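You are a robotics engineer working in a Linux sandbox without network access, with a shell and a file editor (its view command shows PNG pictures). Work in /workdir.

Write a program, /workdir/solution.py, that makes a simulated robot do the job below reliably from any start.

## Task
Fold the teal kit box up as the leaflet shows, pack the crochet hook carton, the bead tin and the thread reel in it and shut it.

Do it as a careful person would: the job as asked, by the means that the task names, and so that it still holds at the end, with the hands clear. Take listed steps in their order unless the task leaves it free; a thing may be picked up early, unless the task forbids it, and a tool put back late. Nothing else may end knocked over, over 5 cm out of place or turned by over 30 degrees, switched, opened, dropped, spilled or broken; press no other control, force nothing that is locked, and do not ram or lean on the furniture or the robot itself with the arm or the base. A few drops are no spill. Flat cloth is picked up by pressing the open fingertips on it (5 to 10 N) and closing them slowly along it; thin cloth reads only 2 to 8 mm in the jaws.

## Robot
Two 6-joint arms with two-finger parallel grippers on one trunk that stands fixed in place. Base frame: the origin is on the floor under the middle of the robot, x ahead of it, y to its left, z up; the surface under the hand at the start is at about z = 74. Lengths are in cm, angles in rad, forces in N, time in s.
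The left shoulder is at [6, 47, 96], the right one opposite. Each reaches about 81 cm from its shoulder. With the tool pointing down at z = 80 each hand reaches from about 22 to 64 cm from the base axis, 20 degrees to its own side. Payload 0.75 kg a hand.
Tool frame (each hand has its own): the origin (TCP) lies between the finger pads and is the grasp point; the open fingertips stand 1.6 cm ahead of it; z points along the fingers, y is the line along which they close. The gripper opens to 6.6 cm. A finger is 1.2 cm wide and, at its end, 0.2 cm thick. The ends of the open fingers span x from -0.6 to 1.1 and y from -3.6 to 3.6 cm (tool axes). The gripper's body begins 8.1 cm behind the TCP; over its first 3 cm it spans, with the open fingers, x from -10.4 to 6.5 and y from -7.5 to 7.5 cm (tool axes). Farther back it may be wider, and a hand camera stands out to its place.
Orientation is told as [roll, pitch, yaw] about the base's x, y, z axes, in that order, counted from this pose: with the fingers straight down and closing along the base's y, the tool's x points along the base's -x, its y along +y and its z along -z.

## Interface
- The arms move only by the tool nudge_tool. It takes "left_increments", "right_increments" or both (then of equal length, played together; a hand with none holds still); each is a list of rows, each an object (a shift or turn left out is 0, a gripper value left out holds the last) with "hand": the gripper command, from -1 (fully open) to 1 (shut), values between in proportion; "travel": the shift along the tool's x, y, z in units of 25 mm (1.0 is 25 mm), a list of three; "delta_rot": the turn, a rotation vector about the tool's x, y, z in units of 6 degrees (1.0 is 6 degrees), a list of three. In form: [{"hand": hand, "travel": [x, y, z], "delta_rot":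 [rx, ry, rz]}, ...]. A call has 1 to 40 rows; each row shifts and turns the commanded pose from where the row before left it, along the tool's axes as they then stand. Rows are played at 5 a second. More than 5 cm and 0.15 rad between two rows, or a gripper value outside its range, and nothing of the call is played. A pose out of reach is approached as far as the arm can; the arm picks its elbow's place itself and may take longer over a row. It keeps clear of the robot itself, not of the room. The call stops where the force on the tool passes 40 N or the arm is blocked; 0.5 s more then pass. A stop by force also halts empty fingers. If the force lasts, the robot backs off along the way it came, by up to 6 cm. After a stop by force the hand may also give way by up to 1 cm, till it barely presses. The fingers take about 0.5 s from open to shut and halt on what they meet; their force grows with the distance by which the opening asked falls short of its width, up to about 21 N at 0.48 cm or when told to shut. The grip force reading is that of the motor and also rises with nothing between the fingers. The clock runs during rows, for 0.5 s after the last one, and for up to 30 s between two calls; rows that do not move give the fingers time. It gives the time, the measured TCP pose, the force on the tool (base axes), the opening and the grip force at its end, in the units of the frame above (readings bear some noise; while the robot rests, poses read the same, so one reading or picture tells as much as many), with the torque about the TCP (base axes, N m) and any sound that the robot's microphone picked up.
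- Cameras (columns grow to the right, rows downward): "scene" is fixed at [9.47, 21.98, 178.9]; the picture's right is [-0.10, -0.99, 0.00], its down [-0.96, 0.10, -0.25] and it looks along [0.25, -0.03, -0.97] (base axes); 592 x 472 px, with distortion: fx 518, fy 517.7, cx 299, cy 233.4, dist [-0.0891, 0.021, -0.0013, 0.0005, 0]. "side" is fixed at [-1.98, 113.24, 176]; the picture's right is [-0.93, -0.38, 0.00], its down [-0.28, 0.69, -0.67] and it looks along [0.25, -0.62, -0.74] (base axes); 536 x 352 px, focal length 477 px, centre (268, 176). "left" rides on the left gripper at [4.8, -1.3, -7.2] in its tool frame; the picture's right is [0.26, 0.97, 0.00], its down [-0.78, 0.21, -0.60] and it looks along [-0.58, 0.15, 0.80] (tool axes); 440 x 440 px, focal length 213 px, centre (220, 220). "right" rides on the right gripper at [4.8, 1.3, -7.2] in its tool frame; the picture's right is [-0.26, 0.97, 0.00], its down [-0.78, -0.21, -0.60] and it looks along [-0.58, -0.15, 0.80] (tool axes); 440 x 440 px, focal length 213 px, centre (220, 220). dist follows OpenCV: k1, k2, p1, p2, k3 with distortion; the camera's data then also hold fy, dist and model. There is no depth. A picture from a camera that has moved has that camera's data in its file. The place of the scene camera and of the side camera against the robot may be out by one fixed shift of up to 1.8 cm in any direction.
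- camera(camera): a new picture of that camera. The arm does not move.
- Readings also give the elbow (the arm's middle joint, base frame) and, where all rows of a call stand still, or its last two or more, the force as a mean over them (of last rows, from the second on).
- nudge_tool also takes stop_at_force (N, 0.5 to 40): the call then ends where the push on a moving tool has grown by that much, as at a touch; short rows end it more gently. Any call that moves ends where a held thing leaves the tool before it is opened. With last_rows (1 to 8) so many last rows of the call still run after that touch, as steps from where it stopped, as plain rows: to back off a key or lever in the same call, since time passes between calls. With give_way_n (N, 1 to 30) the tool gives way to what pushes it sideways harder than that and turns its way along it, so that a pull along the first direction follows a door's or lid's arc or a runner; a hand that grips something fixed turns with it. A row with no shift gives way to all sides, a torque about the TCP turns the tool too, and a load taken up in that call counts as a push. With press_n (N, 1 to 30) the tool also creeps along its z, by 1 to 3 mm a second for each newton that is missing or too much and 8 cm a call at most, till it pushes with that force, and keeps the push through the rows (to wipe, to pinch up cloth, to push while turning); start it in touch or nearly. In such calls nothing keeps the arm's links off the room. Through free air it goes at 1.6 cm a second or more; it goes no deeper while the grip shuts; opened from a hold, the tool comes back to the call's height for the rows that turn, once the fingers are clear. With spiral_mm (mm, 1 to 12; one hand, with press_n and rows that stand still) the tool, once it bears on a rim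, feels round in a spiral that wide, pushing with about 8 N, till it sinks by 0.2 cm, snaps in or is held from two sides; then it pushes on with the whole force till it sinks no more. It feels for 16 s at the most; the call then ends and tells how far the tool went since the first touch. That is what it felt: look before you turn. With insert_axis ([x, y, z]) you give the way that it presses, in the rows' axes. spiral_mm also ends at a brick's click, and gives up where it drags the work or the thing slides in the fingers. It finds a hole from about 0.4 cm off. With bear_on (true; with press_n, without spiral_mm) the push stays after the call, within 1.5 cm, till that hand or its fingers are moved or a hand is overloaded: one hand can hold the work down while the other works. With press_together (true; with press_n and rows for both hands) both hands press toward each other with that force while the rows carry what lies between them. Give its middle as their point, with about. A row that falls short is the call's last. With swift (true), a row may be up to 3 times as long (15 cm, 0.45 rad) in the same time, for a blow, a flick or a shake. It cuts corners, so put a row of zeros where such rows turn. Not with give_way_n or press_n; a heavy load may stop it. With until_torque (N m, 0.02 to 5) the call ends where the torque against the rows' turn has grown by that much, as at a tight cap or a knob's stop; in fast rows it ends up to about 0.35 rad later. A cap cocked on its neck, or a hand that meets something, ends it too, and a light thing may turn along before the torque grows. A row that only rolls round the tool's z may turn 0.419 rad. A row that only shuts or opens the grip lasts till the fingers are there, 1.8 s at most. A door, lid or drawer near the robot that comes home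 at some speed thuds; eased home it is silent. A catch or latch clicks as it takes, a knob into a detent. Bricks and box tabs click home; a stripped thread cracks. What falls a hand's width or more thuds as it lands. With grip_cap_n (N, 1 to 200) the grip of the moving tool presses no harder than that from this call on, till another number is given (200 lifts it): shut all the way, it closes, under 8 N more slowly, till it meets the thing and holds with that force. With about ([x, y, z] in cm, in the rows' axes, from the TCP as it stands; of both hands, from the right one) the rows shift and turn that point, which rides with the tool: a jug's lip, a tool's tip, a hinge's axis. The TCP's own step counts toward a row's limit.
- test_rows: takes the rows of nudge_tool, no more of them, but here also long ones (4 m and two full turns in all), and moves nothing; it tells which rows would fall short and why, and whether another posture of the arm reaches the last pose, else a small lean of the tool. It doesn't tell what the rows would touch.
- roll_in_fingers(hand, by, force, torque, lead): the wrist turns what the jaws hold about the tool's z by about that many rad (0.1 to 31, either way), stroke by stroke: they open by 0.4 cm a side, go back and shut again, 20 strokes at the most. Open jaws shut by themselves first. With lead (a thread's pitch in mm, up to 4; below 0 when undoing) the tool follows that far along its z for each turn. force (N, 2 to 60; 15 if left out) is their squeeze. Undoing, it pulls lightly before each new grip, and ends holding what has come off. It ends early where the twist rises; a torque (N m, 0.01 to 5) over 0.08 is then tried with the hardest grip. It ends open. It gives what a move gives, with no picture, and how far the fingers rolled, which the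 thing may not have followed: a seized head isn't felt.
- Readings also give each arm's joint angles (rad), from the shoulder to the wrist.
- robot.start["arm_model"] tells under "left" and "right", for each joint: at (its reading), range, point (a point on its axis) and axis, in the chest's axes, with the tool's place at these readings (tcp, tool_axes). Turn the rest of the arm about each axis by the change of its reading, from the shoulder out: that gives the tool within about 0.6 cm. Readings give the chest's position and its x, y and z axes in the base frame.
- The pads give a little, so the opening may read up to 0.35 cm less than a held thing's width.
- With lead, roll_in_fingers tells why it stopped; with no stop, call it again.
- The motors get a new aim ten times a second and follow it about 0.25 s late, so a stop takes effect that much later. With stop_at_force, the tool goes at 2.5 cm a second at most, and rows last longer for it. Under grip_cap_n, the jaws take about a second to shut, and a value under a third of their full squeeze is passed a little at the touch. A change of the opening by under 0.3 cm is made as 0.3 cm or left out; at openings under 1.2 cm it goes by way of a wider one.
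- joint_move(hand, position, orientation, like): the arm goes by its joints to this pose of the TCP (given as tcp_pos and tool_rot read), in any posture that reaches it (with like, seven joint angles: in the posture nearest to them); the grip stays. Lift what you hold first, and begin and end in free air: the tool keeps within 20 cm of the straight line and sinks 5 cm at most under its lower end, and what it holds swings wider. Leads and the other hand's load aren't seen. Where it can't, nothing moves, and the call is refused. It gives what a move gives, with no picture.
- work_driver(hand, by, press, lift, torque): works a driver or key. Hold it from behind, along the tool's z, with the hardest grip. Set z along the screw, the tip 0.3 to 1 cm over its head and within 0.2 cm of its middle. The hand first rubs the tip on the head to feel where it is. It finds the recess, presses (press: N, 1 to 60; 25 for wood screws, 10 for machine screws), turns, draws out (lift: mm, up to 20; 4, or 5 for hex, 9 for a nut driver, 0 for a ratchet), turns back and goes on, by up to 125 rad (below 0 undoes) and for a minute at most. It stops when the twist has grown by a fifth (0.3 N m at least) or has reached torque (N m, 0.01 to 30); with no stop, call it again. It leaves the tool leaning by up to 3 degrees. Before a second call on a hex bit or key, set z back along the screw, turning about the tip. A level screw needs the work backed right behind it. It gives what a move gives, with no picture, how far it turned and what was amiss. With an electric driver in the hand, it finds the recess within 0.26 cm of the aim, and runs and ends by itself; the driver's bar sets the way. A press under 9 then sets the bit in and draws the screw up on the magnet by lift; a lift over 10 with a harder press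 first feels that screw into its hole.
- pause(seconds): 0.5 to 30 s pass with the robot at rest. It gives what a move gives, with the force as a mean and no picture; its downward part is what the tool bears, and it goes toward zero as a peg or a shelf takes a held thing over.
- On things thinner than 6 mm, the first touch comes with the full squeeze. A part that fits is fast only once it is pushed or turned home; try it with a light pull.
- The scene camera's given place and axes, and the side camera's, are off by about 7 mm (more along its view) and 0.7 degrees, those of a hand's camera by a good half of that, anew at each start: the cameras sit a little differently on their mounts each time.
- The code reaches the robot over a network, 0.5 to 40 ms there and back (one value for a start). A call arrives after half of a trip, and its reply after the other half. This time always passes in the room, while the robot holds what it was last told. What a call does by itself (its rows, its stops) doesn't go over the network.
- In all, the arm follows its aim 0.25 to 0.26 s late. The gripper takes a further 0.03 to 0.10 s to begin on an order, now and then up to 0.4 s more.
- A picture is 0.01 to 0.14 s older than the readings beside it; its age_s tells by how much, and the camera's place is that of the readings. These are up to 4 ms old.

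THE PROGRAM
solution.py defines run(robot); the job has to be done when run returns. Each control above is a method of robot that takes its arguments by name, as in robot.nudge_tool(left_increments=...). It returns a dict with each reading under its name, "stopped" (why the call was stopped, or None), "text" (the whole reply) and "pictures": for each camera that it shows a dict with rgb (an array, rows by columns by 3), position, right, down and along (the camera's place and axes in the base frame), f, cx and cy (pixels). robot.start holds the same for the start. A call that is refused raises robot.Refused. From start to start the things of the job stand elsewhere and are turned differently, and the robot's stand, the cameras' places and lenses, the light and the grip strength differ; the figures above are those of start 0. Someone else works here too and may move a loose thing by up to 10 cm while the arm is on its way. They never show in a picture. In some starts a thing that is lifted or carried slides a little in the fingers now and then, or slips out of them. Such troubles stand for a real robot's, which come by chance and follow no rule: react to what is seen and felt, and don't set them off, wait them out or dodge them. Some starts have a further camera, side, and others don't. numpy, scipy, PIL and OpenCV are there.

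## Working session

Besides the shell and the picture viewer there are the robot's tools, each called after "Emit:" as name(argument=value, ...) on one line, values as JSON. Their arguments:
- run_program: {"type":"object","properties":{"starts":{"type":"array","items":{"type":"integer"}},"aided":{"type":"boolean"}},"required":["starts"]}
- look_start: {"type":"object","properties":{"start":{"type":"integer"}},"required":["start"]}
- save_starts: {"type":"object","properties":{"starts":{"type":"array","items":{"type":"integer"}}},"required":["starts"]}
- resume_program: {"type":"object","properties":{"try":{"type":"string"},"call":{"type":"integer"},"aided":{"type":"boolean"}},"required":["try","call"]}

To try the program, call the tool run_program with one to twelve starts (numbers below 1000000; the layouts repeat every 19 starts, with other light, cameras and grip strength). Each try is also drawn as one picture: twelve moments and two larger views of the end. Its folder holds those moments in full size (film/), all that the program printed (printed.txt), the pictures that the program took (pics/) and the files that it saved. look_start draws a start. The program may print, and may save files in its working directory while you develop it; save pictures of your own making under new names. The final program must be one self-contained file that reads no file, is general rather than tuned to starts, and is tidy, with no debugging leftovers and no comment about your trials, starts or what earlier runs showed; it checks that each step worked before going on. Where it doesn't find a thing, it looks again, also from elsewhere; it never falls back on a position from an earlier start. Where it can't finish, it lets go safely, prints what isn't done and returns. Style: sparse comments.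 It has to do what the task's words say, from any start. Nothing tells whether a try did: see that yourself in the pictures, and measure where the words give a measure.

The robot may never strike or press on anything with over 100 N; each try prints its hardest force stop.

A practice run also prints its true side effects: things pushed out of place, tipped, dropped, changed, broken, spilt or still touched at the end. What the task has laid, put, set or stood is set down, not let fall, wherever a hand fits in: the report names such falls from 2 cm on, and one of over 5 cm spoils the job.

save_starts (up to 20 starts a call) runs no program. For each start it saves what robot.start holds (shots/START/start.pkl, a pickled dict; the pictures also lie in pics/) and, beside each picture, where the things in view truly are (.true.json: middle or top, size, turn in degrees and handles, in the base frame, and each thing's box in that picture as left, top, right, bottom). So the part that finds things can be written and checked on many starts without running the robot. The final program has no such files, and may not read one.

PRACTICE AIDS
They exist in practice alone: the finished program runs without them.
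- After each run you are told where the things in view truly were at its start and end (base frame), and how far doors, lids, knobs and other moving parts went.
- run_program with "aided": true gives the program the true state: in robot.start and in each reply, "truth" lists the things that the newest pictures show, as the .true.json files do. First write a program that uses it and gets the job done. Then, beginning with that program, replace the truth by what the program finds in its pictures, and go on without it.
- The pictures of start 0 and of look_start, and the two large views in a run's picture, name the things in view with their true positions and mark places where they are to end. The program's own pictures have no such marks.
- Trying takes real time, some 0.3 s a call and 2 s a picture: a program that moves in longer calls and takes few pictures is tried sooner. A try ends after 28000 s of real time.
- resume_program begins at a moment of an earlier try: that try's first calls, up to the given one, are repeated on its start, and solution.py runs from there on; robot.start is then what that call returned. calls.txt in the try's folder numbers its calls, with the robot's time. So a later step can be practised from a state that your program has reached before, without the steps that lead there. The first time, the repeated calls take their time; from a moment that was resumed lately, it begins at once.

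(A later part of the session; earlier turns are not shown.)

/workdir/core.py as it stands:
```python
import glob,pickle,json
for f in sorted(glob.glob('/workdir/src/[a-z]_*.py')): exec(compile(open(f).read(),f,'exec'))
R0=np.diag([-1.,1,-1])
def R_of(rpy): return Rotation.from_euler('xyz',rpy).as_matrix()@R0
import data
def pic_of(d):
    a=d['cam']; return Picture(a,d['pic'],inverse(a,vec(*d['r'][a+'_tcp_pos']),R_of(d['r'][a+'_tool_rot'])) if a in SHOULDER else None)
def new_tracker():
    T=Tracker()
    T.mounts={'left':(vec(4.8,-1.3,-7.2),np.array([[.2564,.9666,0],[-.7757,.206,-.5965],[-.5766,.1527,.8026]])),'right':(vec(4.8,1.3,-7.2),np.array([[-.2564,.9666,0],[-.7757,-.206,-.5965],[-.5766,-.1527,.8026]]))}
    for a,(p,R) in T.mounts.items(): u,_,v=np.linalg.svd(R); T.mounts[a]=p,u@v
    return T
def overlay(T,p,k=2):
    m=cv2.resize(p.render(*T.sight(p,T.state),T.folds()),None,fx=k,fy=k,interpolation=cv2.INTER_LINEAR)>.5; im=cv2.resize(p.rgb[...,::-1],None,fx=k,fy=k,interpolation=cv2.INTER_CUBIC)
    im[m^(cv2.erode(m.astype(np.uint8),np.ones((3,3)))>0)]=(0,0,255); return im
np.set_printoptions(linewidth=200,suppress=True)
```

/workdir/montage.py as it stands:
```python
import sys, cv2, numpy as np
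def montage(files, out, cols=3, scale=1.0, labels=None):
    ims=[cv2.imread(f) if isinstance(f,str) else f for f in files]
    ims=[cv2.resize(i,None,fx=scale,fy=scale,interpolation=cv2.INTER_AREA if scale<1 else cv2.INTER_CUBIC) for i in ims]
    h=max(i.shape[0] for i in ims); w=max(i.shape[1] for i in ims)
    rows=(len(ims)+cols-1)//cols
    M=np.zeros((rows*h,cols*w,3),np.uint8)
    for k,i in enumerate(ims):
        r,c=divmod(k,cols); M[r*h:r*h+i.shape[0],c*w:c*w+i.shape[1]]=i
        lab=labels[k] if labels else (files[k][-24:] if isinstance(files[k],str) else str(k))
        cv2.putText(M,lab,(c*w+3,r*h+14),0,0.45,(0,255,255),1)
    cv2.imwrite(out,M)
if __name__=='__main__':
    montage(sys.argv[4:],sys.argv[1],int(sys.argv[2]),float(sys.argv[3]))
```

```bash
cd /workdir; cat xlib.py prim.py
```

```text
import numpy as np, cv2, json, pickle
from scipy.spatial.transform import Rotation as Rot
R0=np.diag([-1.,1,-1])
def R_of(rpy): return Rot.from_euler('xyz',rpy).as_matrix()@R0
def rpy_of(R): return Rot.from_matrix(R@R0).as_euler('xyz')
def rv2R(v): return Rot.from_rotvec(v).as_matrix()
def A(*a): return np.array(a,float)
def unit(v): return np.asarray(v,float)/np.linalg.norm(v)
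def frame(z,y):
    z=unit(z); y=np.asarray(y,float); y=unit(y-z*(y@z)); return np.column_stack([np.cross(y,z),y,z])
def grip(gap): return float(np.clip(1-2*gap/6.6,-1,1))
SH={'left':A(6,47,96),'right':A(6,-47,96)}
def ik(a,p,R):
    w=p-20*R[:,2]-SH[a]; r=np.hypot(w[0],w[1]); d=np.hypot(r,w[2]); L1,L2=30.594,30.0
    if d>L1+L2-.05: return None
    psi=np.arctan2(w[1],w[0])
    el=np.arctan2(w[2],r)+np.arccos((L1*L1+d*d-L2*L2)/(2*L1*d))
    q2=np.pi/2-el-np.arctan2(6,30); q4=np.arccos((d*d-L1*L1-L2*L2)/(2*L1*L2))
    e=A(np.cos(psi),np.sin(psi),0); n=A(-e[1],e[0],0)
    f=e*np.cos(el-q4)+A(0,0,1)*np.sin(el-q4); dn=np.cross(n,f)
    z=R[:,2]; q6=np.arccos(np.clip(z@f,-1,1)); roll=np.arctan2(z@n,z@dn)
    n6=unit(np.cross(f,z)); q7=np.arctan2(np.cross(n6,R[:,1])@z,n6@R[:,1])
    return A(psi,q2,q4,roll,q6,q7,d)
def fk(a,q):
    psi,q2,q4,roll,q6,q7=q[:6]; el=np.pi/2-q2-np.arctan2(6,30); up=A(0,0,1)
    e=A(np.cos(psi),np.sin(psi),0); n=A(-e[1],e[0],0)
    f=e*np.cos(el-q4)+up*np.sin(el-q4); dn=np.cross(n,f)
    w=SH[a]+30.594*(e*np.cos(el)+up*np.sin(el))+30*f
    z=f*np.cos(q6)+np.sin(q6)*(dn*np.cos(roll)+n*np.sin(roll)); n6=unit(np.cross(f,z))
    y=n6*np.cos(q7)+np.cross(z,n6)*np.sin(q7)
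    return w+20*z,np.column_stack([np.cross(y,z),y,z])
def loads(q):
    el=np.pi/2-q[1]-np.arctan2(6,30); r1=np.cos(el); r2=np.cos(el-q[2])
    r3=np.cos(el-q[2])*np.cos(q[4])+np.sin(el-q[2])*np.sin(q[4])*np.cos(q[3])
    return r1,r2,r3
def band(q):
    r1,r2,r3=loads(q); g1=r1+.6*r2+.15*r3; g2=r2+.25*r3
    return A(-.002,-.0267+.0136*g1,-.0173+.0105*g2,-.004,-.0055,-.004),A(.004,-.0007+.0257*g1,.0032+.0063*g2,.004,.0047,.004)
KQ=A(90,265,227,12,37,10)
def sag(a,q,F):
    p=fk(a,q)[0]; return np.array([(fk(a,q+d)[0]-p)@F/1e-2 for d in np.eye(6)*1e-4])/KQ
def wrap(x): return (x+np.pi)%(2*np.pi)-np.pi
class Bot:
    def __init__(s,robot):
        s.r=robot; s.last=robot.start; s.cmd={}; s.des={}; s.state={}; s.log=[]; s.n=0; s.truth={}
        for a in ('left','right'): s.sync(a)
        s.note(robot.start,'start')
    def pose(s,a): return np.array(s.last[a+'_tcp_pos']),R_of(s.last[a+'_tool_rot'])
    def sync(s,a): s.cmd[a]=s.pose(a); s.des.pop(a,None)
    def resume(s,run,n,off=0):
        L=[r for r in pickle.load(open('/workdir/runs/%s/log.pkl'%run,'rb')) if r['n']<=n-off]; s.cmd=dict(L[-1]['cmd']); s.n=n; s.log[0].update(n=n,cmd=dict(s.cmd))
        for r in L:
            for t in r.get('truth',[]) or []: s.truth[t['name'].replace('teal kit box ','').replace('teal kit ','')]=t
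        if not DRY: s.note(s.r.start,'resume')
        if DRY: s.r.p=dict(s.cmd); s.r.start['truth']=[]; s.last=s.r.reply()
    def note(s,r,tag):
        for t in r.get('truth',[]) or []: s.truth[t['name'].replace('teal kit box ','').replace('teal kit ','')]=t
        s.log.append(dict(r,tag=tag,cmd=dict(s.cmd),n=s.n))
    def save(s): pickle.dump(s.log,open('log.pkl','wb'))
    def rows(s,a,way,step,turn):
        p,R=s.cmd[a]; out=[]
        for w in way:
            q,S=np.array(w[0],float),w[1]
            rv=Rot.from_matrix(R.T@S).as_rotvec()
            n=int(max(1,np.ceil(np.linalg.norm(q-p)/step-1e-6),np.ceil(np.linalg.norm(rv)/turn-1e-6)))
            Rk=R
            for k in range(n):
                r={'travel':[float(v) for v in Rk.T@(q-p)/n/2.5],'delta_rot':[float(v) for v in rv/n/np.radians(6)]}
                if len(w)>2 and w[2] is not None: r['hand']=grip(w[2])
                out.append(r); Rk=Rk@rv2R(rv/n)
            p,R=q,S
        return out,(p,R)
    def move(s,left=None,right=None,step=3.0,turn=0.12,tag='',**kw):
        rows={};end={}
        for a,w in (('left',left),('right',right)):
            if w: rows[a],end[a]=s.rows(a,w,step,turn)
        n=max(len(v) for v in rows.values())
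        for a in rows: rows[a]+=[{'travel':[0,0,0]}]*(n-len(rows[a]))
        for k in range(0,n,40):
            r=s.r.nudge_tool(**{a+'_increments':v[k:k+40] for a,v in rows.items()},**kw); s.n+=1
            s.last=r
            extra=[l for l in r['text'].split('\n') if not l.startswith(('left_','right_','chest','time_s','left joints','right joints','stops so far'))]
            if r['stopped'] or extra: print('   >>',s.n,str(r['stopped'] or extra)[:170])
            cut=bool(r['stopped']) or 'out of reach' in r['text']
            if cut: break
        for a in rows:
            if cut: s.sync(a)
            else: s.cmd[a]=end[a]
        if r['stopped'] and 'left the tool' not in r['stopped']: s.sync('left'); s.sync('right')
        s.note(r,tag); return r
    def go(s,left=None,right=None,step=2.0,turn=0.08,tag='',lin=None,**kw):
        W={}
        for a,way in (('left',left),('right',right)):
            if not way: continue
            p,R=s.des.get(a) or s.pose(a); qp=ik(a,*s.pose(a))[:6]; out=[]
            if a in s.des: e,F,fp=s.state[a]
            else: e,F,fp=np.clip(wrap(qp-ik(a,*s.cmd[a])[:6]),*band(qp)),np.zeros(3),np.zeros(6)
            first=True
            for w in way:
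                q,S=np.array(w[0],float),w[1]; rv=Rot.from_matrix(R.T@S).as_rotvec()
                G=np.asarray(w[3],float) if len(w)>3 else np.zeros(3)
                n=int(max(1,np.ceil(np.linalg.norm(q-p)/step-1e-6),np.ceil(np.linalg.norm(rv)/turn-1e-6),np.ceil(np.linalg.norm(G-F)/4-1e-6)))
                for k in range(1,n+1):
                    j=ik(a,p+(q-p)*k/n,R@rv2R(rv*k/n))
                    if j is None or j[1]>1.21 or j[4]<.15 or j[4]>2.15 or abs(j[5])>3.0: raise RuntimeError('unreachable %s %s %s'%(a,q,j))
                    j=j[:6]; lo,hi=band(j)
                    if first and a in s.des: qp=ik(a,p,R)[:6]
                    first=False
                    e=np.clip(e-wrap(j-qp)*8,lo,hi); qp=j
                    ff=sag(a,j,F+(G-F)*k/n)
                    e=np.clip(e-(ff-fp)*8,lo,hi); fp=ff
                    out.append(fk(a,j-e+ff)+(w[2] if len(w)>2 else None,))
                p,R,F=q,S,G
            W[a]=out[-1:] if lin else out; s.des[a]=(p,R); s.state[a]=(e,F,fp)
        return s.move(step=lin or 4.9,turn=.145,tag=tag,**W,**kw)
    def cam(s,c,tag=''):
        r=s.r.camera(camera=c); s.n+=1; s.note(r,tag)
        if 'left_tcp_pos' in r: s.last=r
        return r['pictures'][c]
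    def show(s,a,tag=''):
        p,R=s.pose(a); q,S=s.des.get(a) or s.cmd[a]
        print(s.n,tag,a,'p',p.round(2),'err',(p-q).round(2),np.degrees(Rot.from_matrix(R@S.T).as_rotvec()).round(1),'F',s.last[a+'_contact_force'],'gap',s.last[a+'_finger_gap'])
    def angles(s):
        return ' '.join('%s=%.0f'%(''.join(w[0] for w in k.split()),t['now']) for k,t in s.truth.items() if abs(t.get('now',0))>.5)+' box %s %s'%(s.truth['box']['centre'],s.truth['box']['yaw'])+' tilt %s'%s.truth['box']['tilt']
def run(robot):
    b=Bot(robot)
    try: job(b)
    finally: b.save()
def boxframe(b):
    t=b.truth['box']; B=rv2R([0,0,np.radians(t['yaw'])]); c=A(t['centre'][0],t['centre'][1],74)
    return (lambda u,v,h: c+B@A(u,v,h)),(lambda u,v,h: B@A(u,v,h))
def at(tip,R,y=0,gap=None,x=0,F=(0,0,0)): return (np.asarray(tip)-R@A(x,y,1.6),R,gap,F)
def tipof(b,a,y=0):
    p,R=b.pose(a); return p+R@A(0,y,1.6)
UP=A(0,0,1); DRY=False
def lean(a,tip,deg,spin=0,az=0):
    d=unit((np.asarray(tip)-SH[a])*A(1,1,0)); d=rv2R([0,0,np.radians(az)])@d; t=np.radians(deg)
    return frame(d*np.sin(t)-UP*np.cos(t),np.cross(UP,d))@rv2R([0,0,np.radians(spin)])
rad=np.radians
def cs(deg): return np.cos(rad(deg)),np.sin(rad(deg))
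class Crease:
    # c: point on the crease, o: outward direction of the flat flap; pitch leans the hand along the crease toward its shoulder
    def __init__(s,a,c,o,L=0,pitch=0,sgn=None):
        s.a,s.c,s.o,s.L=a,c,o,L; t=np.cross(UP,o); s.t=t if t@(SH[a]-c)>0 else -t; s.pitch=np.radians(pitch)
        s.sgn=sgn or (1 if np.cross(UP,c-SH[a])@o>0 else -1)
        s.x=.25 if abs(pitch)<3 else (.8 if s.R(0)[2,0]<0 else -.3)
    def R(s,roll):
        r=np.radians(roll); body=np.cos(s.pitch)*(UP*np.cos(r)-s.o*np.sin(r))+np.sin(s.pitch)*s.t
        return frame(-body,s.sgn*(s.o*np.cos(r)+UP*np.sin(r)))
    def pt(s,out,h): return s.c+s.o*out+UP*h
    def arc(s,r,deg): return s.pt(r*np.cos(np.radians(deg)),r*np.sin(np.radians(deg))+.1)
    def outer(s,p,roll,g,cmd=None,F=(0,0,0)): return at(p,s.R(roll),s.sgn*g/2,cmd,s.x,F)
    def inner(s,p,roll,g,cmd=None,F=(0,0,0)): return at(p,s.R(roll),-s.sgn*g/2,cmd,s.x,F)
    def mid(s,p,roll,cmd=None,F=(0,0,0)): return at(p,s.R(roll),0,cmd,s.x,F)
    def tip(s,b,side=1):
        p,R=b.pose(s.a); q=p+R@A(s.x,side*s.sgn*b.last[s.a+'_finger_gap']/2,1.6)-s.c; return A(q@s.o,q[2])
def rollof(b,K): return np.degrees(np.arcsin(K.sgn*b.pose(K.a)[1][:,1]@UP))
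def slack(a,W):
    J=[ik(a,w[0],w[1]) for w in W]
    if any(j is None for j in J): return -9
    return min(min(57.5-j[6],(j[4]-.25)*10,(2.1-j[4])*10,(2.9-abs(j[5]))*10) for j in J)
def pitched(a,c,o,L,way,pitches=(0,10,15,20,25,30,35)):
    best=None
    for pitch in pitches:
        K=Crease(a,c,o,L,pitch); m=slack(a,way(K))
        if m>0: return K
        if best is None or m>best[0]: best=m,K
    return best[1]
def crease(a,c,o,L): return pitched(a,c,o,L,lambda K:[K.inner(K.pt(-d,0),r,g) for d,r,g in [(.5,r,6.6) for r in (-3,20,30,38,45)]+[(4.5,r,1) for r in (0,20,30,38,45)]])
def raised(a,w,h):
    p=w[0].copy(); p[2]=max(p[2],74+h)
    for k in range(30):
        if slack(a,[(p,w[1])])>-.8: break
        p=p+.5*unit((SH[a]-p)*A(1,1,0))
    return (p,w[1])+tuple(w[2:3])
def between(a,w0,w1):
    # straight line; the wrist turns by its joints, so never through a limit
    j0,j1=ik(a,*w0[:2])[:6],ik(a,*w1[:2])[:6]; n=int(np.abs(j1-j0).max()/.3)+1
    return [(w0[0]+(w1[0]-w0[0])*k,fk(a,j0+(j1-j0)*k)[1])+tuple(w1[2:3]) for k in np.arange(1,n)/n]+[w1]
def travel(b,a,w,h=11,**kw):
    w0,w1=raised(a,b.des.get(a) or b.pose(a),h),raised(a,w,h)
    b.go(**{a:[w0]+between(a,w0,w1)+[w]},step=4,turn=.14,**kw)
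def home(b,a):
    s=1 if a=='left' else -1; travel(b,a,(A(33,s*40,96),lean(a,A(33,s*40,96),0),6.6),h=13,grip_cap_n=200)
def hold(b,a,h,deg=35,F=18,spin=0,az=0):
    R=lean(a,h,deg,spin,az)
    travel(b,a,at(h+1.2*UP,R,0,0),grip_cap_n=200); b.go(**{a:[at(h,R),at(h,R,F=-F*UP)]},step=.7); print(b.n,'hold',tipof(b,a).round(2),b.last[a+'_contact_force'])
    return lambda:b.go(**{a:[at(h,R),at(h+12*UP,R)]})
def cycle(b,K,rest,name,F=17,top=45,cap=7,dmax=4.3):
    a=K.a; G=lambda:b.last[a+'_finger_gap']; f=-F*UP; GF=lambda:b.last[a+'_gripper_force']; flat=rest<5; r=-3 if flat else .5
    go=lambda *w,**k:b.go(**{a:list(w)},**k)
    def st(): return '[%.2f %.2f r%.1f g%.2f f%.1f a%.0f]'%(*K.tip(b,-1),rollof(b,K),G(),GF(),b.truth.get(name,{}).get('now',-9))
    d=min(6.6-K.L*cs(rest)[0]-(.55 if rest<30 else .7),dmax); p=K.pt(-d,.15); H=K.L*cs(rest)[1]+1.2
    go(K.inner(p+(H+1.5)*UP,r,6.6,6.6),K.inner(p+H*UP,r,6.6),grip_cap_n=200,step=2.5,turn=.14)
    p=p-K.o*(K.tip(b,-1)[0]+d); q=p+.2*UP*flat
    go(K.inner(q+.5*UP,r,6.6),K.inner(q,r,6.6),K.inner(q,r,6.6,F=f),step=1); s='p%.0f d%.1f '%(np.degrees(K.pitch),d)
    if flat:
        z0=K.tip(b)[1]; r+=max(0,-2-rollof(b,K))
        for n in range(10):
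            h=K.tip(b)[1]-z0
            if .008<h<.05 and n: break
            r+=.4 if h<=.008 else -max(.25,h*6)
            go(K.inner(p,r,6.6,F=f))
        s+='n%d h%.2f '%(n,K.tip(b)[1]-z0)
    s+=st()
    def close(r,least,cap):
        while G()>least+.3:
            g=max(least,G()-1.5); g0=G()
            go(*[K.inner(p,r,x,x,F=f) for x in np.linspace(g0,g,5)[1:]],grip_cap_n=cap)
            if G()>g+.3 or DRY and rest<20: return
    if rest<20:
        g=K.L*cs(rest)[0]+d; f=f-K.o
        go(K.inner(p,r,(6.6+g)/2,g-.8,F=f),K.inner(p,r,g,g-.8,F=f),grip_cap_n=cap)
    else: close(r,d+.4,8)
    s+=st(); g=G(); jam=g>d+1.2; W=[]
    for t in r+A(1.5,3.5,6,9,12,16,20,25,30,35,40,45) if flat else np.linspace(r,top,10)[1:]:
        x=g if jam else d*cs(t)[0]+.4
        W.append(K.inner(p,t,x,x-1 if jam else x,F=f*(1-.3*t/45)))
    top=t; go(*W,turn=.12,grip_cap_n=cap if jam else 12); s+=st(); f=f*.7
    if rest>10: close(top,.3,cap if jam else 14); s+=st()
    g=G()
    go(*[K.inner(p,top+(2-top)*k**2,x,x,F=f*(1-k)) for k in np.linspace(0,1,10)[1:] for x in [g+(6.6-g)*min(1,k*1.3)]],K.inner(p+7*UP,2,6.6),grip_cap_n=200,turn=.14,step=3)
    return s
FLAPS={'left side':(-8.6,1,-1,0,5.4),'right side':(8.6,2,1,0,5.4),'inner wall':(-2,-14.1,0,-1,5.5),'left lid wing':(-8.25,23.5,-1,0,4.75),'right lid wing':(8.25,23.5,1,0,4.75),'lid flap':(0,30.1,0,1,4.65)}
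def angle(b,name): return b.truth[name]['now']+(b.truth['wall top']['now'] if name=='inner wall' else 0)
def fold(b,name,want=80,a='left',dmax=4.3):
    u,v,ou,ov,L=FLAPS[name]
    for k in range(9):
        P,D=boxframe(b); K=crease(a,P(u,v,0),D(ou,ov,0),L)
        if k==0: travel(b,a,K.inner(K.pt(0,9),2,6.6,6.6),grip_cap_n=200); b.cam(a); P,D=boxframe(b); K=crease(a,P(u,v,0),D(ou,ov,0),L)
        rest=angle(b,name) if not DRY else [0,17,26,70,85][k]
        if DRY: b.truth.setdefault(name,{})['now']=rest
        if rest>want: return True
        s=cycle(b,K,rest,name,dmax=dmax); b.cam(a); print(b.n,s,'-> %.0f'%angle(b,name))
def shove(b,u,v,goal,yaw=0,a='left'):
    # moves the box by a standing side wall
    P,D=boxframe(b); sd=np.sign(u); c,sn=cs(b.truth['left side' if u<0 else 'right side']['now']); o=D(sd,0,0)
    K=Crease(a,P(u,v,0),o); w=K.mid(K.pt(4.4*c,3.3),0)
    travel(b,a,K.mid(K.pt(4.4*c,7),0,4),grip_cap_n=200); b.go(**{a:[w]}); b.go(**{a:[w[:2]+(0,)]})
    T=rv2R([0,0,rad(yaw-b.truth['box']['yaw'])]); p=A(*goal,74)+T@(K.pt(0,3.5)-P(0,0,0))
    b.go(**{a:[at(K.pt(0,3.5),w[1],0,x=K.x),at(p,T@w[1],0,x=K.x)]},step=1.2,turn=.05); b.go(**{a:[at(p,T@w[1],0,4,K.x)]}); b.go(**{a:[at(p+6*UP,T@w[1],0,x=K.x)]}); b.cam(a)
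    if DRY: b.truth['box'].update(centre=[*goal,74.1],yaw=yaw)
    print(b.n,'moved',b.angles())
def ear(b,su,sv,a='left',r=3.8,h=3.5,top=162):
    P,D=boxframe(b); side=('left' if su<0 else 'right'); name=side+(' front' if sv<0 else ' back')+' ear'
    s0,f0=b.truth[side+' side']['now'],b.truth[name]['now']; o=D(su,0,0); e=D(0,sv,0); c=P(su*8.6,sv*8.3,.08)
    def pose(sigma,phi,flip,lean,gap=None,up=0):
        w=o*cs(sigma)[0]+UP*cs(sigma)[1]; n=UP*cs(sigma)[0]-o*cs(sigma)[1]; d=e*cs(phi)[0]+n*cs(phi)[1]; q=c+w*h+d*r
        t=np.tan(rad(lean))*(d@unit((SH[a]-q)*A(1,1,0)))
        return at(q+up*UP,frame(-w-t*d,flip*np.cross(w,d)),0,gap,.25)
    def way(flip,lean): return [pose(86,phi,flip,lean) for phi in np.linspace(f0,top,14)]
    def score(fl):
        W=way(*fl); q=[ik(a,*w[:2]) for w in W]
        if any(j is None for j in q) or np.abs(np.diff([j[5] for j in q])).max()>2: return -99
        return min(0,slack(a,W))-.01*fl[1]-.01*max(abs(j[5]) for j in q)
    fl=max([(f,l) for f in (1,-1) for l in (0,10,20)],key=score); s='%s %s'%(name,fl)
    travel(b,a,pose(s0,f0,*fl,4,3.5),grip_cap_n=200); b.go(**{a:[pose(s0,f0,*fl)]}); b.go(**{a:[pose(s0,f0,*fl,0)]}); s+=' g%.2f'%b.last[a+'_finger_gap']
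    for W in (way(*fl)[:5],way(*fl)[5:9],way(*fl)[9:]):
        b.go(**{a:W},turn=.14); s+=' [%.0f %.0f g%.2f]'%(b.truth[name]['now'],b.truth[side+' side']['now'],b.last[a+'_finger_gap'])
    b.go(**{a:[pose(86,phi,*fl) for phi in np.linspace(top,95,5)]+[pose(86,90,*fl,2.5),pose(86,88,*fl,2.5),pose(86,88,*fl,2.5,5)]},turn=.14); b.cam(a); print(b.n,s,b.angles())
def grasp_frame(a,c,across=None):
    for deg in (0,10,20,30):
        R=lean(a,c,deg)
        if across is not None: R=frame(R[:,2]-across*(R[:,2]@across),across*np.sign(across@R[:,1]))
        if slack(a,[at(c,R),at(c+6*UP,R)])>0: break
    return R
def shift_item(b,name,to,a='right'):
    t=b.truth[name]; c=A(*t['centre'][:2],74.6); across=A(-np.sin(rad(t['yaw'])),np.cos(rad(t['yaw'])),0) if 'carton' in name else None
    R=grasp_frame(a,c,across); travel(b,a,at(c+4*UP,R,0,6.6,.25),grip_cap_n=200); b.go(**{a:[at(c,R,x=.25)]}); b.go(**{a:[at(c,R,0,0,.25)]},grip_cap_n=12)
    print(b.n,name,b.last[a+'_finger_gap']); q=A(*to,74.6)
    b.go(**{a:[at(c+3*UP,R,x=.25),at(q+3*UP,R,x=.25),at(q,R,x=.25)]}); b.go(**{a:[at(q,R,0,6.6,.25)]},grip_cap_n=200); b.go(**{a:[at(q+5*UP,R,x=.25)]})
def chain(al,h,s,ell=0,face=0):
    d=lambda t:A(*cs(t)); th=al+h
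    return A(0,.075)+5.41*d(al)+.49*d(al+h/2)+s*d(th)+.075*A(cs(th)[1],-cs(th)[0])-ell*d(max(th,face))
def front(b,u=4.5,a='right'):
    P,D=boxframe(b); K=Crease(a,P(u,-8.45,0),D(0,-1,0),pitch=0); a0=b.truth['front wall']['now']; h0=angle(b,'inner wall')
    def st(): print(b.n,'  tip',K.tip(b,-1).round(1),K.tip(b).round(1),'g%.2f f%.1f'%(b.last[a+'_finger_gap'],b.last[a+'_gripper_force']),b.angles())
    def up(al,h,roll,g,back=0):
        q=chain(al,h,5.25,1.7,113+roll); return K.inner(K.pt(q[0]+.15+back,max(q[1],.35)),roll,g,g)
    def both(al,h,low):
        q=chain(al,h,3.55)+A(.15,.2); d=A(.1+low*cs(al)[0],low)-q; g=np.hypot(*d); return K.inner(K.pt(*q),np.degrees(np.arctan2(d[1],d[0])),g,g)
    w=up(a0,h0,-40,0,1.5); travel(b,a,(w[0]+2*UP,)+w[1:],grip_cap_n=200)
    b.go(**{a:[w,up(a0,h0,-40,0),up(7,h0+14,-40,0),up(14,h0+22,-40,0)]},step=.7); st()
    b.go(**{a:[up(27,h0+25,-42,1.5),up(40,h0+28,-45,4)]},step=.7); st()
    b.go(**{a:[up(55,h0+30,-48,4.6),up(68,63,-50,4.8),up(74,67,-46,4.8),both(80,78,4.2)]},step=.7); st()
    b.go(**{a:[both(82,95,4),both(83,110,3.9),both(84,125,3.7)]},step=.7); st()
    b.go(**{a:[both(86,138,3.2),both(88,150,2.7),K.outer(K.pt(.15,2),0,1.9,1.9)]},step=.7); st()
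    b.go(**{a:[K.outer(K.pt(.1,2),0,g,g) for g in (1.4,.9,.6,.6,.6)]}); st()
def crush(b,name,g=1.6,d=4.3,top=42,a='left'):
    u,v,ou,ov,L=FLAPS[name]; P,D=boxframe(b); K=crease(a,P(u,v,0),D(ou,ov,0),L)
    travel(b,a,K.inner(K.pt(-d,8),2,6.6,6.6),grip_cap_n=200); p=K.pt(-d,.15); f=-16*UP; go=lambda *w,**k:b.go(**{a:list(w)},**k)
    def st(): print(b.n,K.tip(b,-1).round(2),K.tip(b).round(2),'g%.2f f%.1f'%(b.last[a+'_finger_gap'],b.last[a+'_gripper_force']),b.last[a+'_contact_force'],b.angles())
    go(K.inner(p+.5*UP,1,6.6),K.inner(p,1,6.6),K.inner(p,1,6.6,F=f),step=1.5)
    go(*[K.inner(p,t,x,x,F=f) for t in np.linspace(1,top,10) for x in [d*cs(t)[0]+.4]],turn=.12)
    go(*[K.inner(p,top,x,x,F=f) for x in list(np.linspace(d*cs(top)[0]+.4,g,5))+[g]*8]); st()
    go(*[K.inner(p,top+(2-top)*k**2,x,x,F=f*(1-k)) for k in np.linspace(0,1,10)[1:] for x in [g+(6.6-g)*min(1,k*1.3)]],K.inner(p+7*UP,2,6.6),turn=.14,step=3); b.cam(a); print(b.angles())
def press_top(b):
    P,D=boxframe(b)
    def st(): print(b.n,'L',(tipof(b,'left')-P(0,-8.45,0)).round(2),b.last['left_contact_force'],'g%.2f'%b.last['right_finger_gap'],b.angles())
    p,R=b.pose('left'); z=unit(D(np.tan(rad(40)),-np.tan(rad(15)),-1)); S=frame(z,np.cross(z,D(0,1,0))); q=P(-5.5,-8.1,5.85); w=lambda h,F=0:at(q+h*UP,S,0,0,.25,-F*UP)
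    w0=(p+D(-5,2,7),R); w1=at(q+D(-2,3,3),S,0,0,.25); b.go(left=[w0]+between('left',w0,w1)+[w(2),w(1)],turn=.14)
    b.go(left=[w(0)],step=.5); st()
    for F in (10,16,22,27):
        r=b.go(left=[w(0,F)]); st()
        if r['stopped']: break
    b.cam('side'); b.go(left=[w(0),w(4)]); st()
def clamp(b,u=0,a='right'):
    P,D=boxframe(b); K=Crease(a,P(u,-8.2,0),D(0,-1,0))
    travel(b,a,K.mid(K.pt(0,7),0,3),grip_cap_n=200); b.go(**{a:[K.mid(K.pt(0,3.5),0)]}); b.go(**{a:[K.mid(K.pt(0,3.5),0,0)]}); print(b.n,'clamp',b.last[a+'_finger_gap'])
    def free(): b.go(**{a:[K.mid(K.pt(0,3.5),0,3)]}); b.go(**{a:[K.mid(K.pt(0,8),0)]})
    return free
def outside(D,deg): return frame(D(0,cs(deg)[1],-cs(deg)[0]),D(-1,0,0))
def bear(b,u=0,F=14,deg=58,a='right'):
    # leans on the top of the front wall from outside with the flanks of the fingers
    P,D=boxframe(b); R=outside(D,deg); q=P(u,-8.2,5.55); p=q-R@A(1.35,0,.2); f=D(0,5,-F)
    travel(b,a,(p+D(0,-.7,2),R,4),grip_cap_n=200); b.go(**{a:[(p+D(0,-.7,0),R),(p,R,4,f)]},step=.5); print(b.n,'bear',(b.pose(a)[0]-p).round(2),b.last[a+'_contact_force'],b.angles())
    return lambda:b.go(**{a:[(p,R),(p+D(0,-3,3),R)]})
def sweep(b,su,a='left',r=4,top=147):
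    P,D=boxframe(b); name=('left' if su<0 else 'right')+' back ear'; R=lean(a,P(su*6,8,0),12)
    w=lambda phi,h=3.2:at(P(su*(8.6-r*cs(phi)[1]),8.22+r*cs(phi)[0],h),R,0,0,.25)
    f0=b.truth[name]['now']-28; travel(b,a,w(f0,7),grip_cap_n=200); b.go(**{a:[w(f0)]})
    b.go(**{a:[w(f) for f in np.linspace(f0,top,12)]+[w(top)]*6}); print(b.n,b.angles())
    b.go(**{a:[w(f) for f in np.linspace(top,65,5)]+[w(65,8)]}); b.cam(a); print(b.n,b.angles())
def lidpt(be,la,s,off=0,phi=0,t=0):
    # (v,z) of a point s along the lid, off outside it, t along the flap
    d=lambda x:A(*cs(x)); return A(8.45,.075)+5.4*d(be)+s*d(be+la)+off*d(be+la-90)+t*d(be+la+phi)
def lift_lid(b,top=65,a='left'):
    P,D=boxframe(b); phi=b.truth['lid flap']['now']; K=Crease(a,P(0,0,0),D(0,1,0),pitch=20)
    w=lambda be,g=None,up=0:K.mid(K.pt(*lidpt(be,0,16.25,0,phi,2.6))+up*UP,min(.8*be,42),g)
    travel(b,a,w(0,3.5,4),grip_cap_n=200); b.go(**{a:[w(0)]}); b.go(**{a:[w(0,0)]},grip_cap_n=14)
    b.go(**{a:[w(be) for be in np.linspace(0,top,8)]+[w(top)]*3}); print(b.n,b.angles())
    b.go(**{a:[w(be) for be in np.linspace(top,20,4)]}); b.go(**{a:[w(20,4)]},grip_cap_n=200); b.go(**{a:[w(20,4,6)]}); b.cam('side'); print(b.n,b.angles())
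def close_lid(b,free):
    P,D=boxframe(b); be0=15; K=Crease('left',P(0,0,0),D(0,1,0))
    def w(be,la,s,deg,off=.2,F=0):
        return K.mid(K.pt(*lidpt(be,la,s,off)),-deg,0,-F*UP)
    def st(): print(b.n,(tipof(b,'left')-P(0,0,0)).round(1),b.angles())
    if free: travel(b,'left',w(5,0,21,42),grip_cap_n=200)
    if free: b.go(left=[w(5,0,17,42),w(10,0,15.3,44),w(25,0,15.3,48),w(40,8,15,55),w(52,18,14.5,55),w(65,28,13,55)],step=1.2); st()
    def astride(la,F=0,back=0):
        q=lidpt(90,la,5,.15); d=A(8.65+back,3.7)-q; g=min(6.6,np.hypot(*d)); return K.inner(K.pt(*q),np.degrees(np.arctan2(d[1],d[0])),g,g,-F*UP)
    b.go(left=[w(75,32,10,55),w(84,36,7,55),w(90,42,5,55),astride(45,back=.7),astride(52),astride(57)],step=1.2); st()
    R=outside(D,58)
    def r(la,phi,t=3): q=lidpt(90,la,16.25,0,phi,t); return at(P(0,q[0]-.15,q[1]),R,0,4,-.3)
    p=b.pose('right')[0]; b.go(right=[(p+D(0,-4.5,.5),R),r(68,25,5.5)]); st(); b.go(left=[astride(63),astride(68)]); st()
    b.go(right=[r(68,f) for f in (50,70,90,110)],step=.7); st(); b.cam('right')
    b.go(left=[astride(la) for la in (71,74,77,80)],right=[r(71,110),r(74,108,2.8),r(77,106,2.3),r(80,104,1.6)]); st()
    b.go(right=[r(80,20,3),r(70,10,7)]); st(); b.go(left=[astride(85),astride(90),astride(90,14)],step=.7); st(); b.cam('side')
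    b.r.pause(seconds=3); b.n+=1
    w0=astride(90); b.go(left=[w0,(w0[0]+D(0,2,3),w0[1])],step=.7); st(); b.go(left=[(w0[0]+D(0,4,9),w0[1])]); b.cam('side'); st()
```

```bash
cd /workdir; for f in e18 e25 e26 e27 e28 e29 e30 e32; do echo "#### $f"; cat old/$f.py; done; cat t_b.py dry.py tr.py pm.py
```

```text
#### e18
def job(b):
    home(b,'left')
    shift_item(b,'crochet hook carton',(50,-27)); shift_item(b,'bead tin',(31,-27)); shift_item(b,'thread reel',(38,-28)); home(b,'right')
    fold(b,'left side'); print(b.angles()); shove(b,-8.6,4,(40,19)); fold(b,'right side'); print(b.angles()); shove(b,-8.6,4,(39,19))
    for su in (-1,1):
        P,D=boxframe(b); free=hold(b,'right',P(-su*5,-16.5,.15),25,az=30)
        ear(b,su,-1); home(b,'left'); free()
    home(b,'right'); fold(b,'inner wall',20); home(b,'left'); b.cam('side')
#### e25
def job(b):
    b.resume('034_start8',166)
    shift_item(b,'thread reel',(52,-14)); shift_item(b,'bead tin',(29,-29)); home(b,'right')
    crush(b,'left side'); crush(b,'right side')
    shove(b,-8.6,4,(39,0))
    P,D=boxframe(b); free=hold(b,'left',P(0,21,.15),20)
    ear(b,-1,-1,'right'); ear(b,1,-1,'right'); home(b,'right'); free()
    P,D=boxframe(b); free=hold(b,'left',P(-2,6,.15),30,spin=180,az=-38)
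    front(b); press_top(b)
    b.go(right=[b.pose('right')+(3,)]*3,grip_cap_n=200)
    b.go(right=[(b.pose('right')[0]+7*UP,b.pose('right')[1])]); b.cam('right'); print(b.angles())
#### e26
def job(b):
    b.resume('040_start8',227); print(b.angles())
    b.go(right=[b.pose('right')+(0,)]*3,grip_cap_n=12); print(b.angles(),b.last['right_finger_gap'])
    press_top(b)
    b.go(right=[b.pose('right')+(3,)]*3,grip_cap_n=200)
    b.go(right=[(b.pose('right')[0]+7*UP,b.pose('right')[1])]); b.cam('right'); print(b.angles())
#### e27
def job(b):
    b.resume('041_start8',239); home(b,'left'); b.cam('scene')
    free=bear(b); sweep(b,1); sweep(b,-1); free(); home(b,'right')
    for n in ('left lid wing','right lid wing'):
        fold(b,n,55,dmax=3.8); crush(b,n,1.3,3.8)
    fold(b,'lid flap',55,dmax=3.8); home(b,'left'); b.cam('side'); b.cam('scene'); print(b.angles())
#### e28
def job(b):
    b.resume('042_start8',339); b.cam('scene')
    free=bear(b); lift_lid(b)
    if DRY: b.truth['back wall']['now']=17
    close_lid(b,free); home(b,'left'); home(b,'right'); b.r.pause(seconds=5); b.cam('scene'); print(b.angles())
#### e29
def job(b):
    b.resume('044_start8',352)
    close_lid(b,None); home(b,'left'); home(b,'right'); b.r.pause(seconds=20); b.cam('scene'); print(b.angles())
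#### e30
def tuck(b,V=1.0):
    P,D=boxframe(b); K=Crease('left',P(0,0,0),D(0,1,0)); R=outside(D,58)
    def w(la,F=0): return K.mid(K.pt(V,5.55+(8.45-V)/np.tan(rad(la))),-55,0,-F*UP)
    def st(): print(b.n,(tipof(b,'left')-P(0,0,0)).round(1),(tipof(b,'right')-P(0,0,0)).round(1),b.angles())
    def r(la,phi,t=2.9): q=lidpt(90,la,16.25,0,phi,t); return at(P(0,q[0]-.15,q[1]),R,0,4,-.3)
    b.go(left=[w(60),w(63)],step=.5); st()
    p=b.pose('right')[0]; b.go(right=[(p+.6*UP,R),(p+D(0,-4.5,1),R),r(68,25,5.5)]); st(); b.go(left=[w(68)],step=.5); st(); b.cam('right')
    P,D=boxframe(b); R=outside(D,58)
    b.go(right=[r(68,f) for f in (50,70,90,112)],step=.7); st(); b.cam('right')
    b.go(left=[w(la) for la in (71,74,77,80)],right=[r(71,112),r(74,112,2.8),r(77,110,2.4),r(80,106,1.8)]); st(); b.cam('side')
    b.go(right=[r(80,20,3),r(70,10,7)]); st(); b.go(left=[w(85),w(90)],step=.5); st(); b.go(left=[w(90,12)]); st(); b.cam('side')
    b.r.pause(seconds=5); b.n+=1
    b.go(left=[w(90),w(80)],step=.5); st(); w0=w(80); b.go(left=[(w0[0]+D(0,4,9),w0[1])]); b.cam('side'); st()
def job(b):
    b.resume('044_start8',355); b.cam('scene'); print(b.angles())
    tuck(b); home(b,'left'); home(b,'right'); b.r.pause(seconds=20); b.cam('scene'); print(b.angles())
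#### e32
def job(b):
    P,D=boxframe(b)
    for a in ('left','right'):
        home(b,'right' if a=='left' else 'left')
        rs=np.random.RandomState(1); n=0
        for k in range(4000):
            tip=P(rs.uniform(-10,12),rs.uniform(-24,22),rs.uniform(7,16)); R=lean(a,tip,rs.uniform(0,55),rs.uniform(-170,170),rs.uniform(-110,110)); w=at(tip,R,0,6.6)
            C=w[0]+R@A(4.8,0,-7.2); z=R@A(-.58,0,.8); look=unit(P(0,0,0)-C)
            if slack(a,[w])<.3 or z@look<.85 or look[2]>-.5 or tip[0]<30 or tip[0]>46 or w[0][0]-9*R[0,2]>46 or w[0][0]-9*R[0,2]<28: continue
            try: travel(b,a,w,h=14)
            except RuntimeError: b.sync(a); continue
            b.cam(a); n+=1
            if n==(16 if a=='left' else 8): break
        print(a,n)
    home(b,'right')
from core import *
import time
for run in ('048_start4','048_start2','048_start15','048_start12'):
    I=data.items(run); s0=data.state_of(I[-1]['T'],1); T=new_tracker(); T.expect('x',40,9); T.expect('y',15,9)
    T.search(pic_of([d for d in I if d['cam']=='scene'][0]),range(-60,61,4)); print(run,np.round([T[k]-s0[k] for k in ('x','y','yaw')],1))
    for a in SHOULDER:
        Ps=[pic_of(d) for d in I if d['cam']==a]; T.fit_fingertips(a,Ps[:7]); out=''
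        for i,p in enumerate(Ps):
            if i==7: keep=T.state.copy(),T.P.copy()
            tip=lambda:(lambda p,R:about(UP,-T['yaw'])@(p+1.6*R[:,2]-T.point(0,0)))(*forward(a,p.joints+T.offsets(a)))
            t=time.time(); ok=T.observe(p); out+=' %s%.0f'%('' if ok else 'X',T.quality[2])+('(%.2f %.2f)'%T.quality[:2] if max(T.quality[:2])>.03 else '')
        print(a,out,'%.1fs'%(time.time()-t))
        E=[]
        for p in Ps:
            full=tip(); cur=T.state; T.state=keep[0]; E.append(tip()-full); T.state=cur
        print('   7 pics vs all: tip rms',np.sqrt((np.array(E)**2).mean(0)).round(2),T.state[T.index[a]].round(1),keep[0][T.index[a]][:6].round(1))
    print(np.round([T[k]-s0[k] for k in ('x','y','yaw')],2))
import sys,pickle,json,glob,runpy,numpy as np
from scipy.spatial import cKDTree
from xlib import *
def boxpts(x0,x1,y0,y1,z0,z1,h=.8):
    g=[np.linspace(a,b,max(2,int(abs(b-a)/h)+2)) for a,b in ((x0,x1),(y0,y1),(z0,z1))]
    P=np.stack(np.meshgrid(*g),-1).reshape(-1,3)
    on=sum(np.isclose(P[:,i],g[i][0])|np.isclose(P[:,i],g[i][-1]) for i in range(3)); return P[on>0]
BODY={a:np.vstack([boxpts(-2.8,2.3,-7.7,7.7,-9.3,-7),boxpts(-3,2,-3,3,-13,-9.3),boxpts(-10.5,-5,-2.3,2.3,-13.3,-9.6),boxpts(-5,-3,-2,2,-13,-11.5),boxpts(4.4,6.6,s*1.3-1,s*1.3+1,-8.3,-6.4),boxpts(2,4.4,s*1.3-.4,s*1.3+.4,-8.5,-7.7),boxpts(-3,3,-3,3,-22,-13,1.5)]) for a,s in (('left',-1),('right',1))}
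FING=np.vstack([boxpts(.25-w,.25+w,i,o,z,z,.6) for z in np.linspace(1.6,-7,14) for w,i,o in [(np.interp(-z,[-1.6,3.8,5,7],[.55,2.7,2.1,2.1]),np.interp(-z,[-1.6,5],[0,.6]),np.interp(-z,[-1.6,4.5],[.2,2.8]))]])
def fingers(gap): f=FING+A(0,gap/2,0); return np.vstack([f,f*A(1,-1,1)])
def hull(a,p,R,gap): return np.vstack([BODY[a],fingers(gap)])@R.T+p
class Mock:
    class Refused(Exception): pass
    def __init__(s,start):
        s.start=start; s.p={a:(np.array(start[a+'_tcp_pos']),R_of(start[a+'_tool_rot'])) for a in SH}; s.g={a:6.6 for a in SH}; s.n=0; s.t=0
    def reply(s):
        r=dict(stopped=None,text='time_s',truth=s.start['truth'],pictures={k:v for k,v in s.start['pictures'].items()},time_s=s.t)
        for a in SH: r.update({a+'_tcp_pos':list(s.p[a][0]),a+'_tool_rot':list(rpy_of(s.p[a][1])),a+'_finger_gap':s.g[a],a+'_gripper_force':0,a+'_contact_force':[0,0,0],a+'_moment':[0,0,0]})
        return r
    def nudge_tool(s,left_increments=None,right_increments=None,**kw):
        s.n+=1; rows={'left':left_increments,'right':right_increments}; n=max(len(v or []) for v in rows.values()); dm=99; zm=99; qs={a:[] for a in SH}
        for k in range(n):
            for a,v in rows.items():
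                if not v: continue
                r=v[k]; p,R=s.p[a]; s.p[a]=(p+R@A(*r.get('travel',[0,0,0]))*2.5,R@rv2R(A(*r.get('delta_rot',[0,0,0]))*np.radians(6)))
                if 'hand' in r: s.g[a]=(1-r['hand'])*3.3 if 'grip_cap_n' not in kw or kw['grip_cap_n']>30 or r['hand']<1 else s.g[a]
                j=ik(a,*s.p[a]); qs[a].append(j if j is not None else np.full(7,np.nan))
            H={a:hull(a,*s.p[a],s.g[a]) for a in SH}
            dm=min(dm,cKDTree(H['left']).query(H['right'],distance_upper_bound=12)[0].min())
            zm=min(zm,min((BODY[a]@s.p[a][1].T+s.p[a][0])[:,2].min() for a in SH)-74)
        s.t+=n*.2+.5
        txt=' '.join('%s d%.0f q6 %.1f..%.1f q7 %.1f..%.1f'%(a[0],Q[:,6].max(),Q[:,4].min(),Q[:,4].max(),Q[:,5].min(),Q[:,5].max()) for a in SH if qs[a] for Q in [np.array(qs[a])])
        if VERB or dm<2 or zm<1.5: print('   [%d] clear %.1f low %.1f'%(s.n,dm,zm),txt)
        return s.reply()
    def camera(s,camera): s.n+=1; return s.reply()
    def pause(s,seconds): s.n+=1; return s.reply()
VERB='-v' in sys.argv
if __name__=='__main__':
    k=int(sys.argv[1]); st=pickle.load(open(f'shots/{k}/start.pkl','rb')); T={}
    for f in glob.glob(f'shots/{k}/pics/*.true.json'):
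        for t in json.load(open(f))['things']: T[t['name']]=t
    st['truth']=list(T.values())
    g=runpy.run_path('solution.py'); g['run'].__globals__.update(DRY=True,band=lambda q:(np.zeros(6),np.zeros(6)),sag=lambda *a:np.zeros(6)); g['Bot'].save=lambda s:None
    m=Mock(st); g['run'](m); print('time',m.t,'calls',m.n)
import pickle,sys,glob,numpy as np
run=sorted(glob.glob('runs/*'))[-1] if sys.argv[1]=='-' else glob.glob('runs/%s*'%sys.argv[1].zfill(3))[0]
L=pickle.load(open(run+'/log.pkl','rb')); lo,hi=int(sys.argv[2]),int(sys.argv[3]); a=sys.argv[4] if len(sys.argv)>4 else None
for r in L:
    if lo<=r['n']<=hi:
        T={t['name'].replace('teal kit box ',''):t for t in r.get('truth') or []}
        s=' '.join('%s=%.0f'%(''.join(w[0] for w in k.split()),t['now']) for k,t in sorted(T.items()) if abs(t.get('now',0))>.5)
        bx=T.get('teal kit box'); 
        print(r['n'],s,bx and (bx['centre'],bx['yaw'],bx['tilt']),*([r[a+'_tcp_pos'],r[a+'_finger_gap'],r[a+'_gripper_force']] if a and a+'_tcp_pos' in r else []))
import glob,cv2,sys
from montage import montage
run=sorted(glob.glob('runs/*'))[-1] if sys.argv[1]=='-' else glob.glob('runs/%03d_*'%int(sys.argv[1]))[0]
fs=[f for f in sorted(glob.glob(run+'/pics/*.png')) if '/000_' not in f]
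if len(sys.argv)>4: fs=eval('fs'+sys.argv[4]) if ':' in sys.argv[4] else [fs[i] for i in eval(sys.argv[4])]
ims=[cv2.imread(f) for f in fs]
ims=[cv2.rotate(i,cv2.ROTATE_180) if ('left' in f or 'right' in f) else i for i,f in zip(ims,fs)]
montage(ims,'v/m.png',int(sys.argv[2]),float(sys.argv[3]),[f.split('/')[-1] for f in fs]); print(len(fs))
```

View /workdir/start0/pics/000_scene.png

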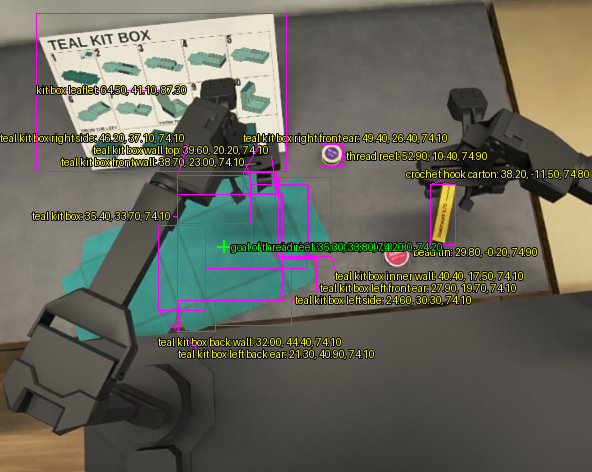

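```bash
cd /workdir; python3 - <<'E'
import glob,cv2
from montage import montage
fs=[f'shots/{k}/pics/000_scene.png' for k in range(19)]
ims=[cv2.imread(f)[130:450,60:560] for f in fs]
montage(ims,'v/m.png',4,.8,[str(k) for k in range(19)])
E
ls shots/3/pics; cat shots/3/pics/000_scene.true.json | python3 -c "
import json,sys
for t in json.load(sys.stdin)['things']:
    if 'kit box ' not in t['name']: print(t)"; ls runs | tail -20; cat runs/047*/printed.txt | tail -40
```

```text
000_left.json
000_left.png
000_left.true.json
000_right.json
000_right.png
000_right.true.json
000_scene.json
000_scene.png
000_scene.true.json
000_side.json
000_side.png
000_side.true.json
{'name': 'teal kit box', 'centre': [38.4, 22.2, 74.1], 'size': [17.2, 16.9, 0.2], 'yaw': 19.0, 'tilt': 0, 'foot_top_z': [74.0, 74.2], 'box': [284, 229, 353, 299]}
{'name': 'crochet hook carton', 'centre': [36.2, -20.3, 74.8], 'size': [14.0, 2.6, 1.7], 'yaw': -15.0, 'tilt': 0, 'foot_top_z': [74.0, 75.7], 'box': [152, 171, 195, 219]}
{'name': 'bead tin', 'centre': [29.8, -10.9, 74.9], 'size': [4.9, 4.9, 1.8], 'yaw': -96.0, 'tilt': 0, 'foot_top_z': [74.0, 75.8], 'box': [206, 176, 225, 196]}
{'name': 'thread reel', 'centre': [38.3, -8.7, 74.9], 'size': [4.2, 4.2, 1.8], 'yaw': -57.0, 'tilt': 0, 'foot_top_z': [74.0, 75.8], 'box': [201, 209, 218, 226]}
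032_start8
033_start8
034_start8
035_start8
036_start8
037_start8
038_start8
039_start8
040_start8
041_start8
042_start8
043_start8
044_start8
045_start8
046_start8
047_start8
048_start12
048_start15
048_start2
048_start4
l=90 bw=88 lbe=92 rbe=90 rlw=91 llw=88 ls=90 wt=96 rs=90 lf=90 iw=84 fw=90 box [40.0, -2.4, 74.1] 5.0 tilt 0
369 [0.  1.9 6.8] l=90 bw=88 lbe=91 rbe=90 rlw=91 llw=88 ls=90 wt=96 rs=90 lf=89 iw=84 fw=90 box [40.0, -2.4, 74.1] 5.0 tilt 0
370 [0.  2.  9.3] l=90 bw=88 lbe=91 rbe=90 rlw=91 llw=88 ls=90 wt=96 rs=90 lf=89 iw=84 fw=90 box [40.0, -2.4, 74.1] 5.0 tilt 0
372 [-0.5  6.  15.7] l=90 bw=88 lbe=91 rbe=90 rlw=91 llw=88 ls=90 wt=96 rs=90 lf=89 iw=84 fw=90 box [40.0, -2.4, 74.1] 5.0 tilt 0
l=90 bw=88 lbe=91 rbe=90 rlw=91 llw=88 ls=90 wt=96 rs=90 lf=89 iw=84 fw=90 box [40.0, -2.4, 74.1] 5.0 tilt 0
```

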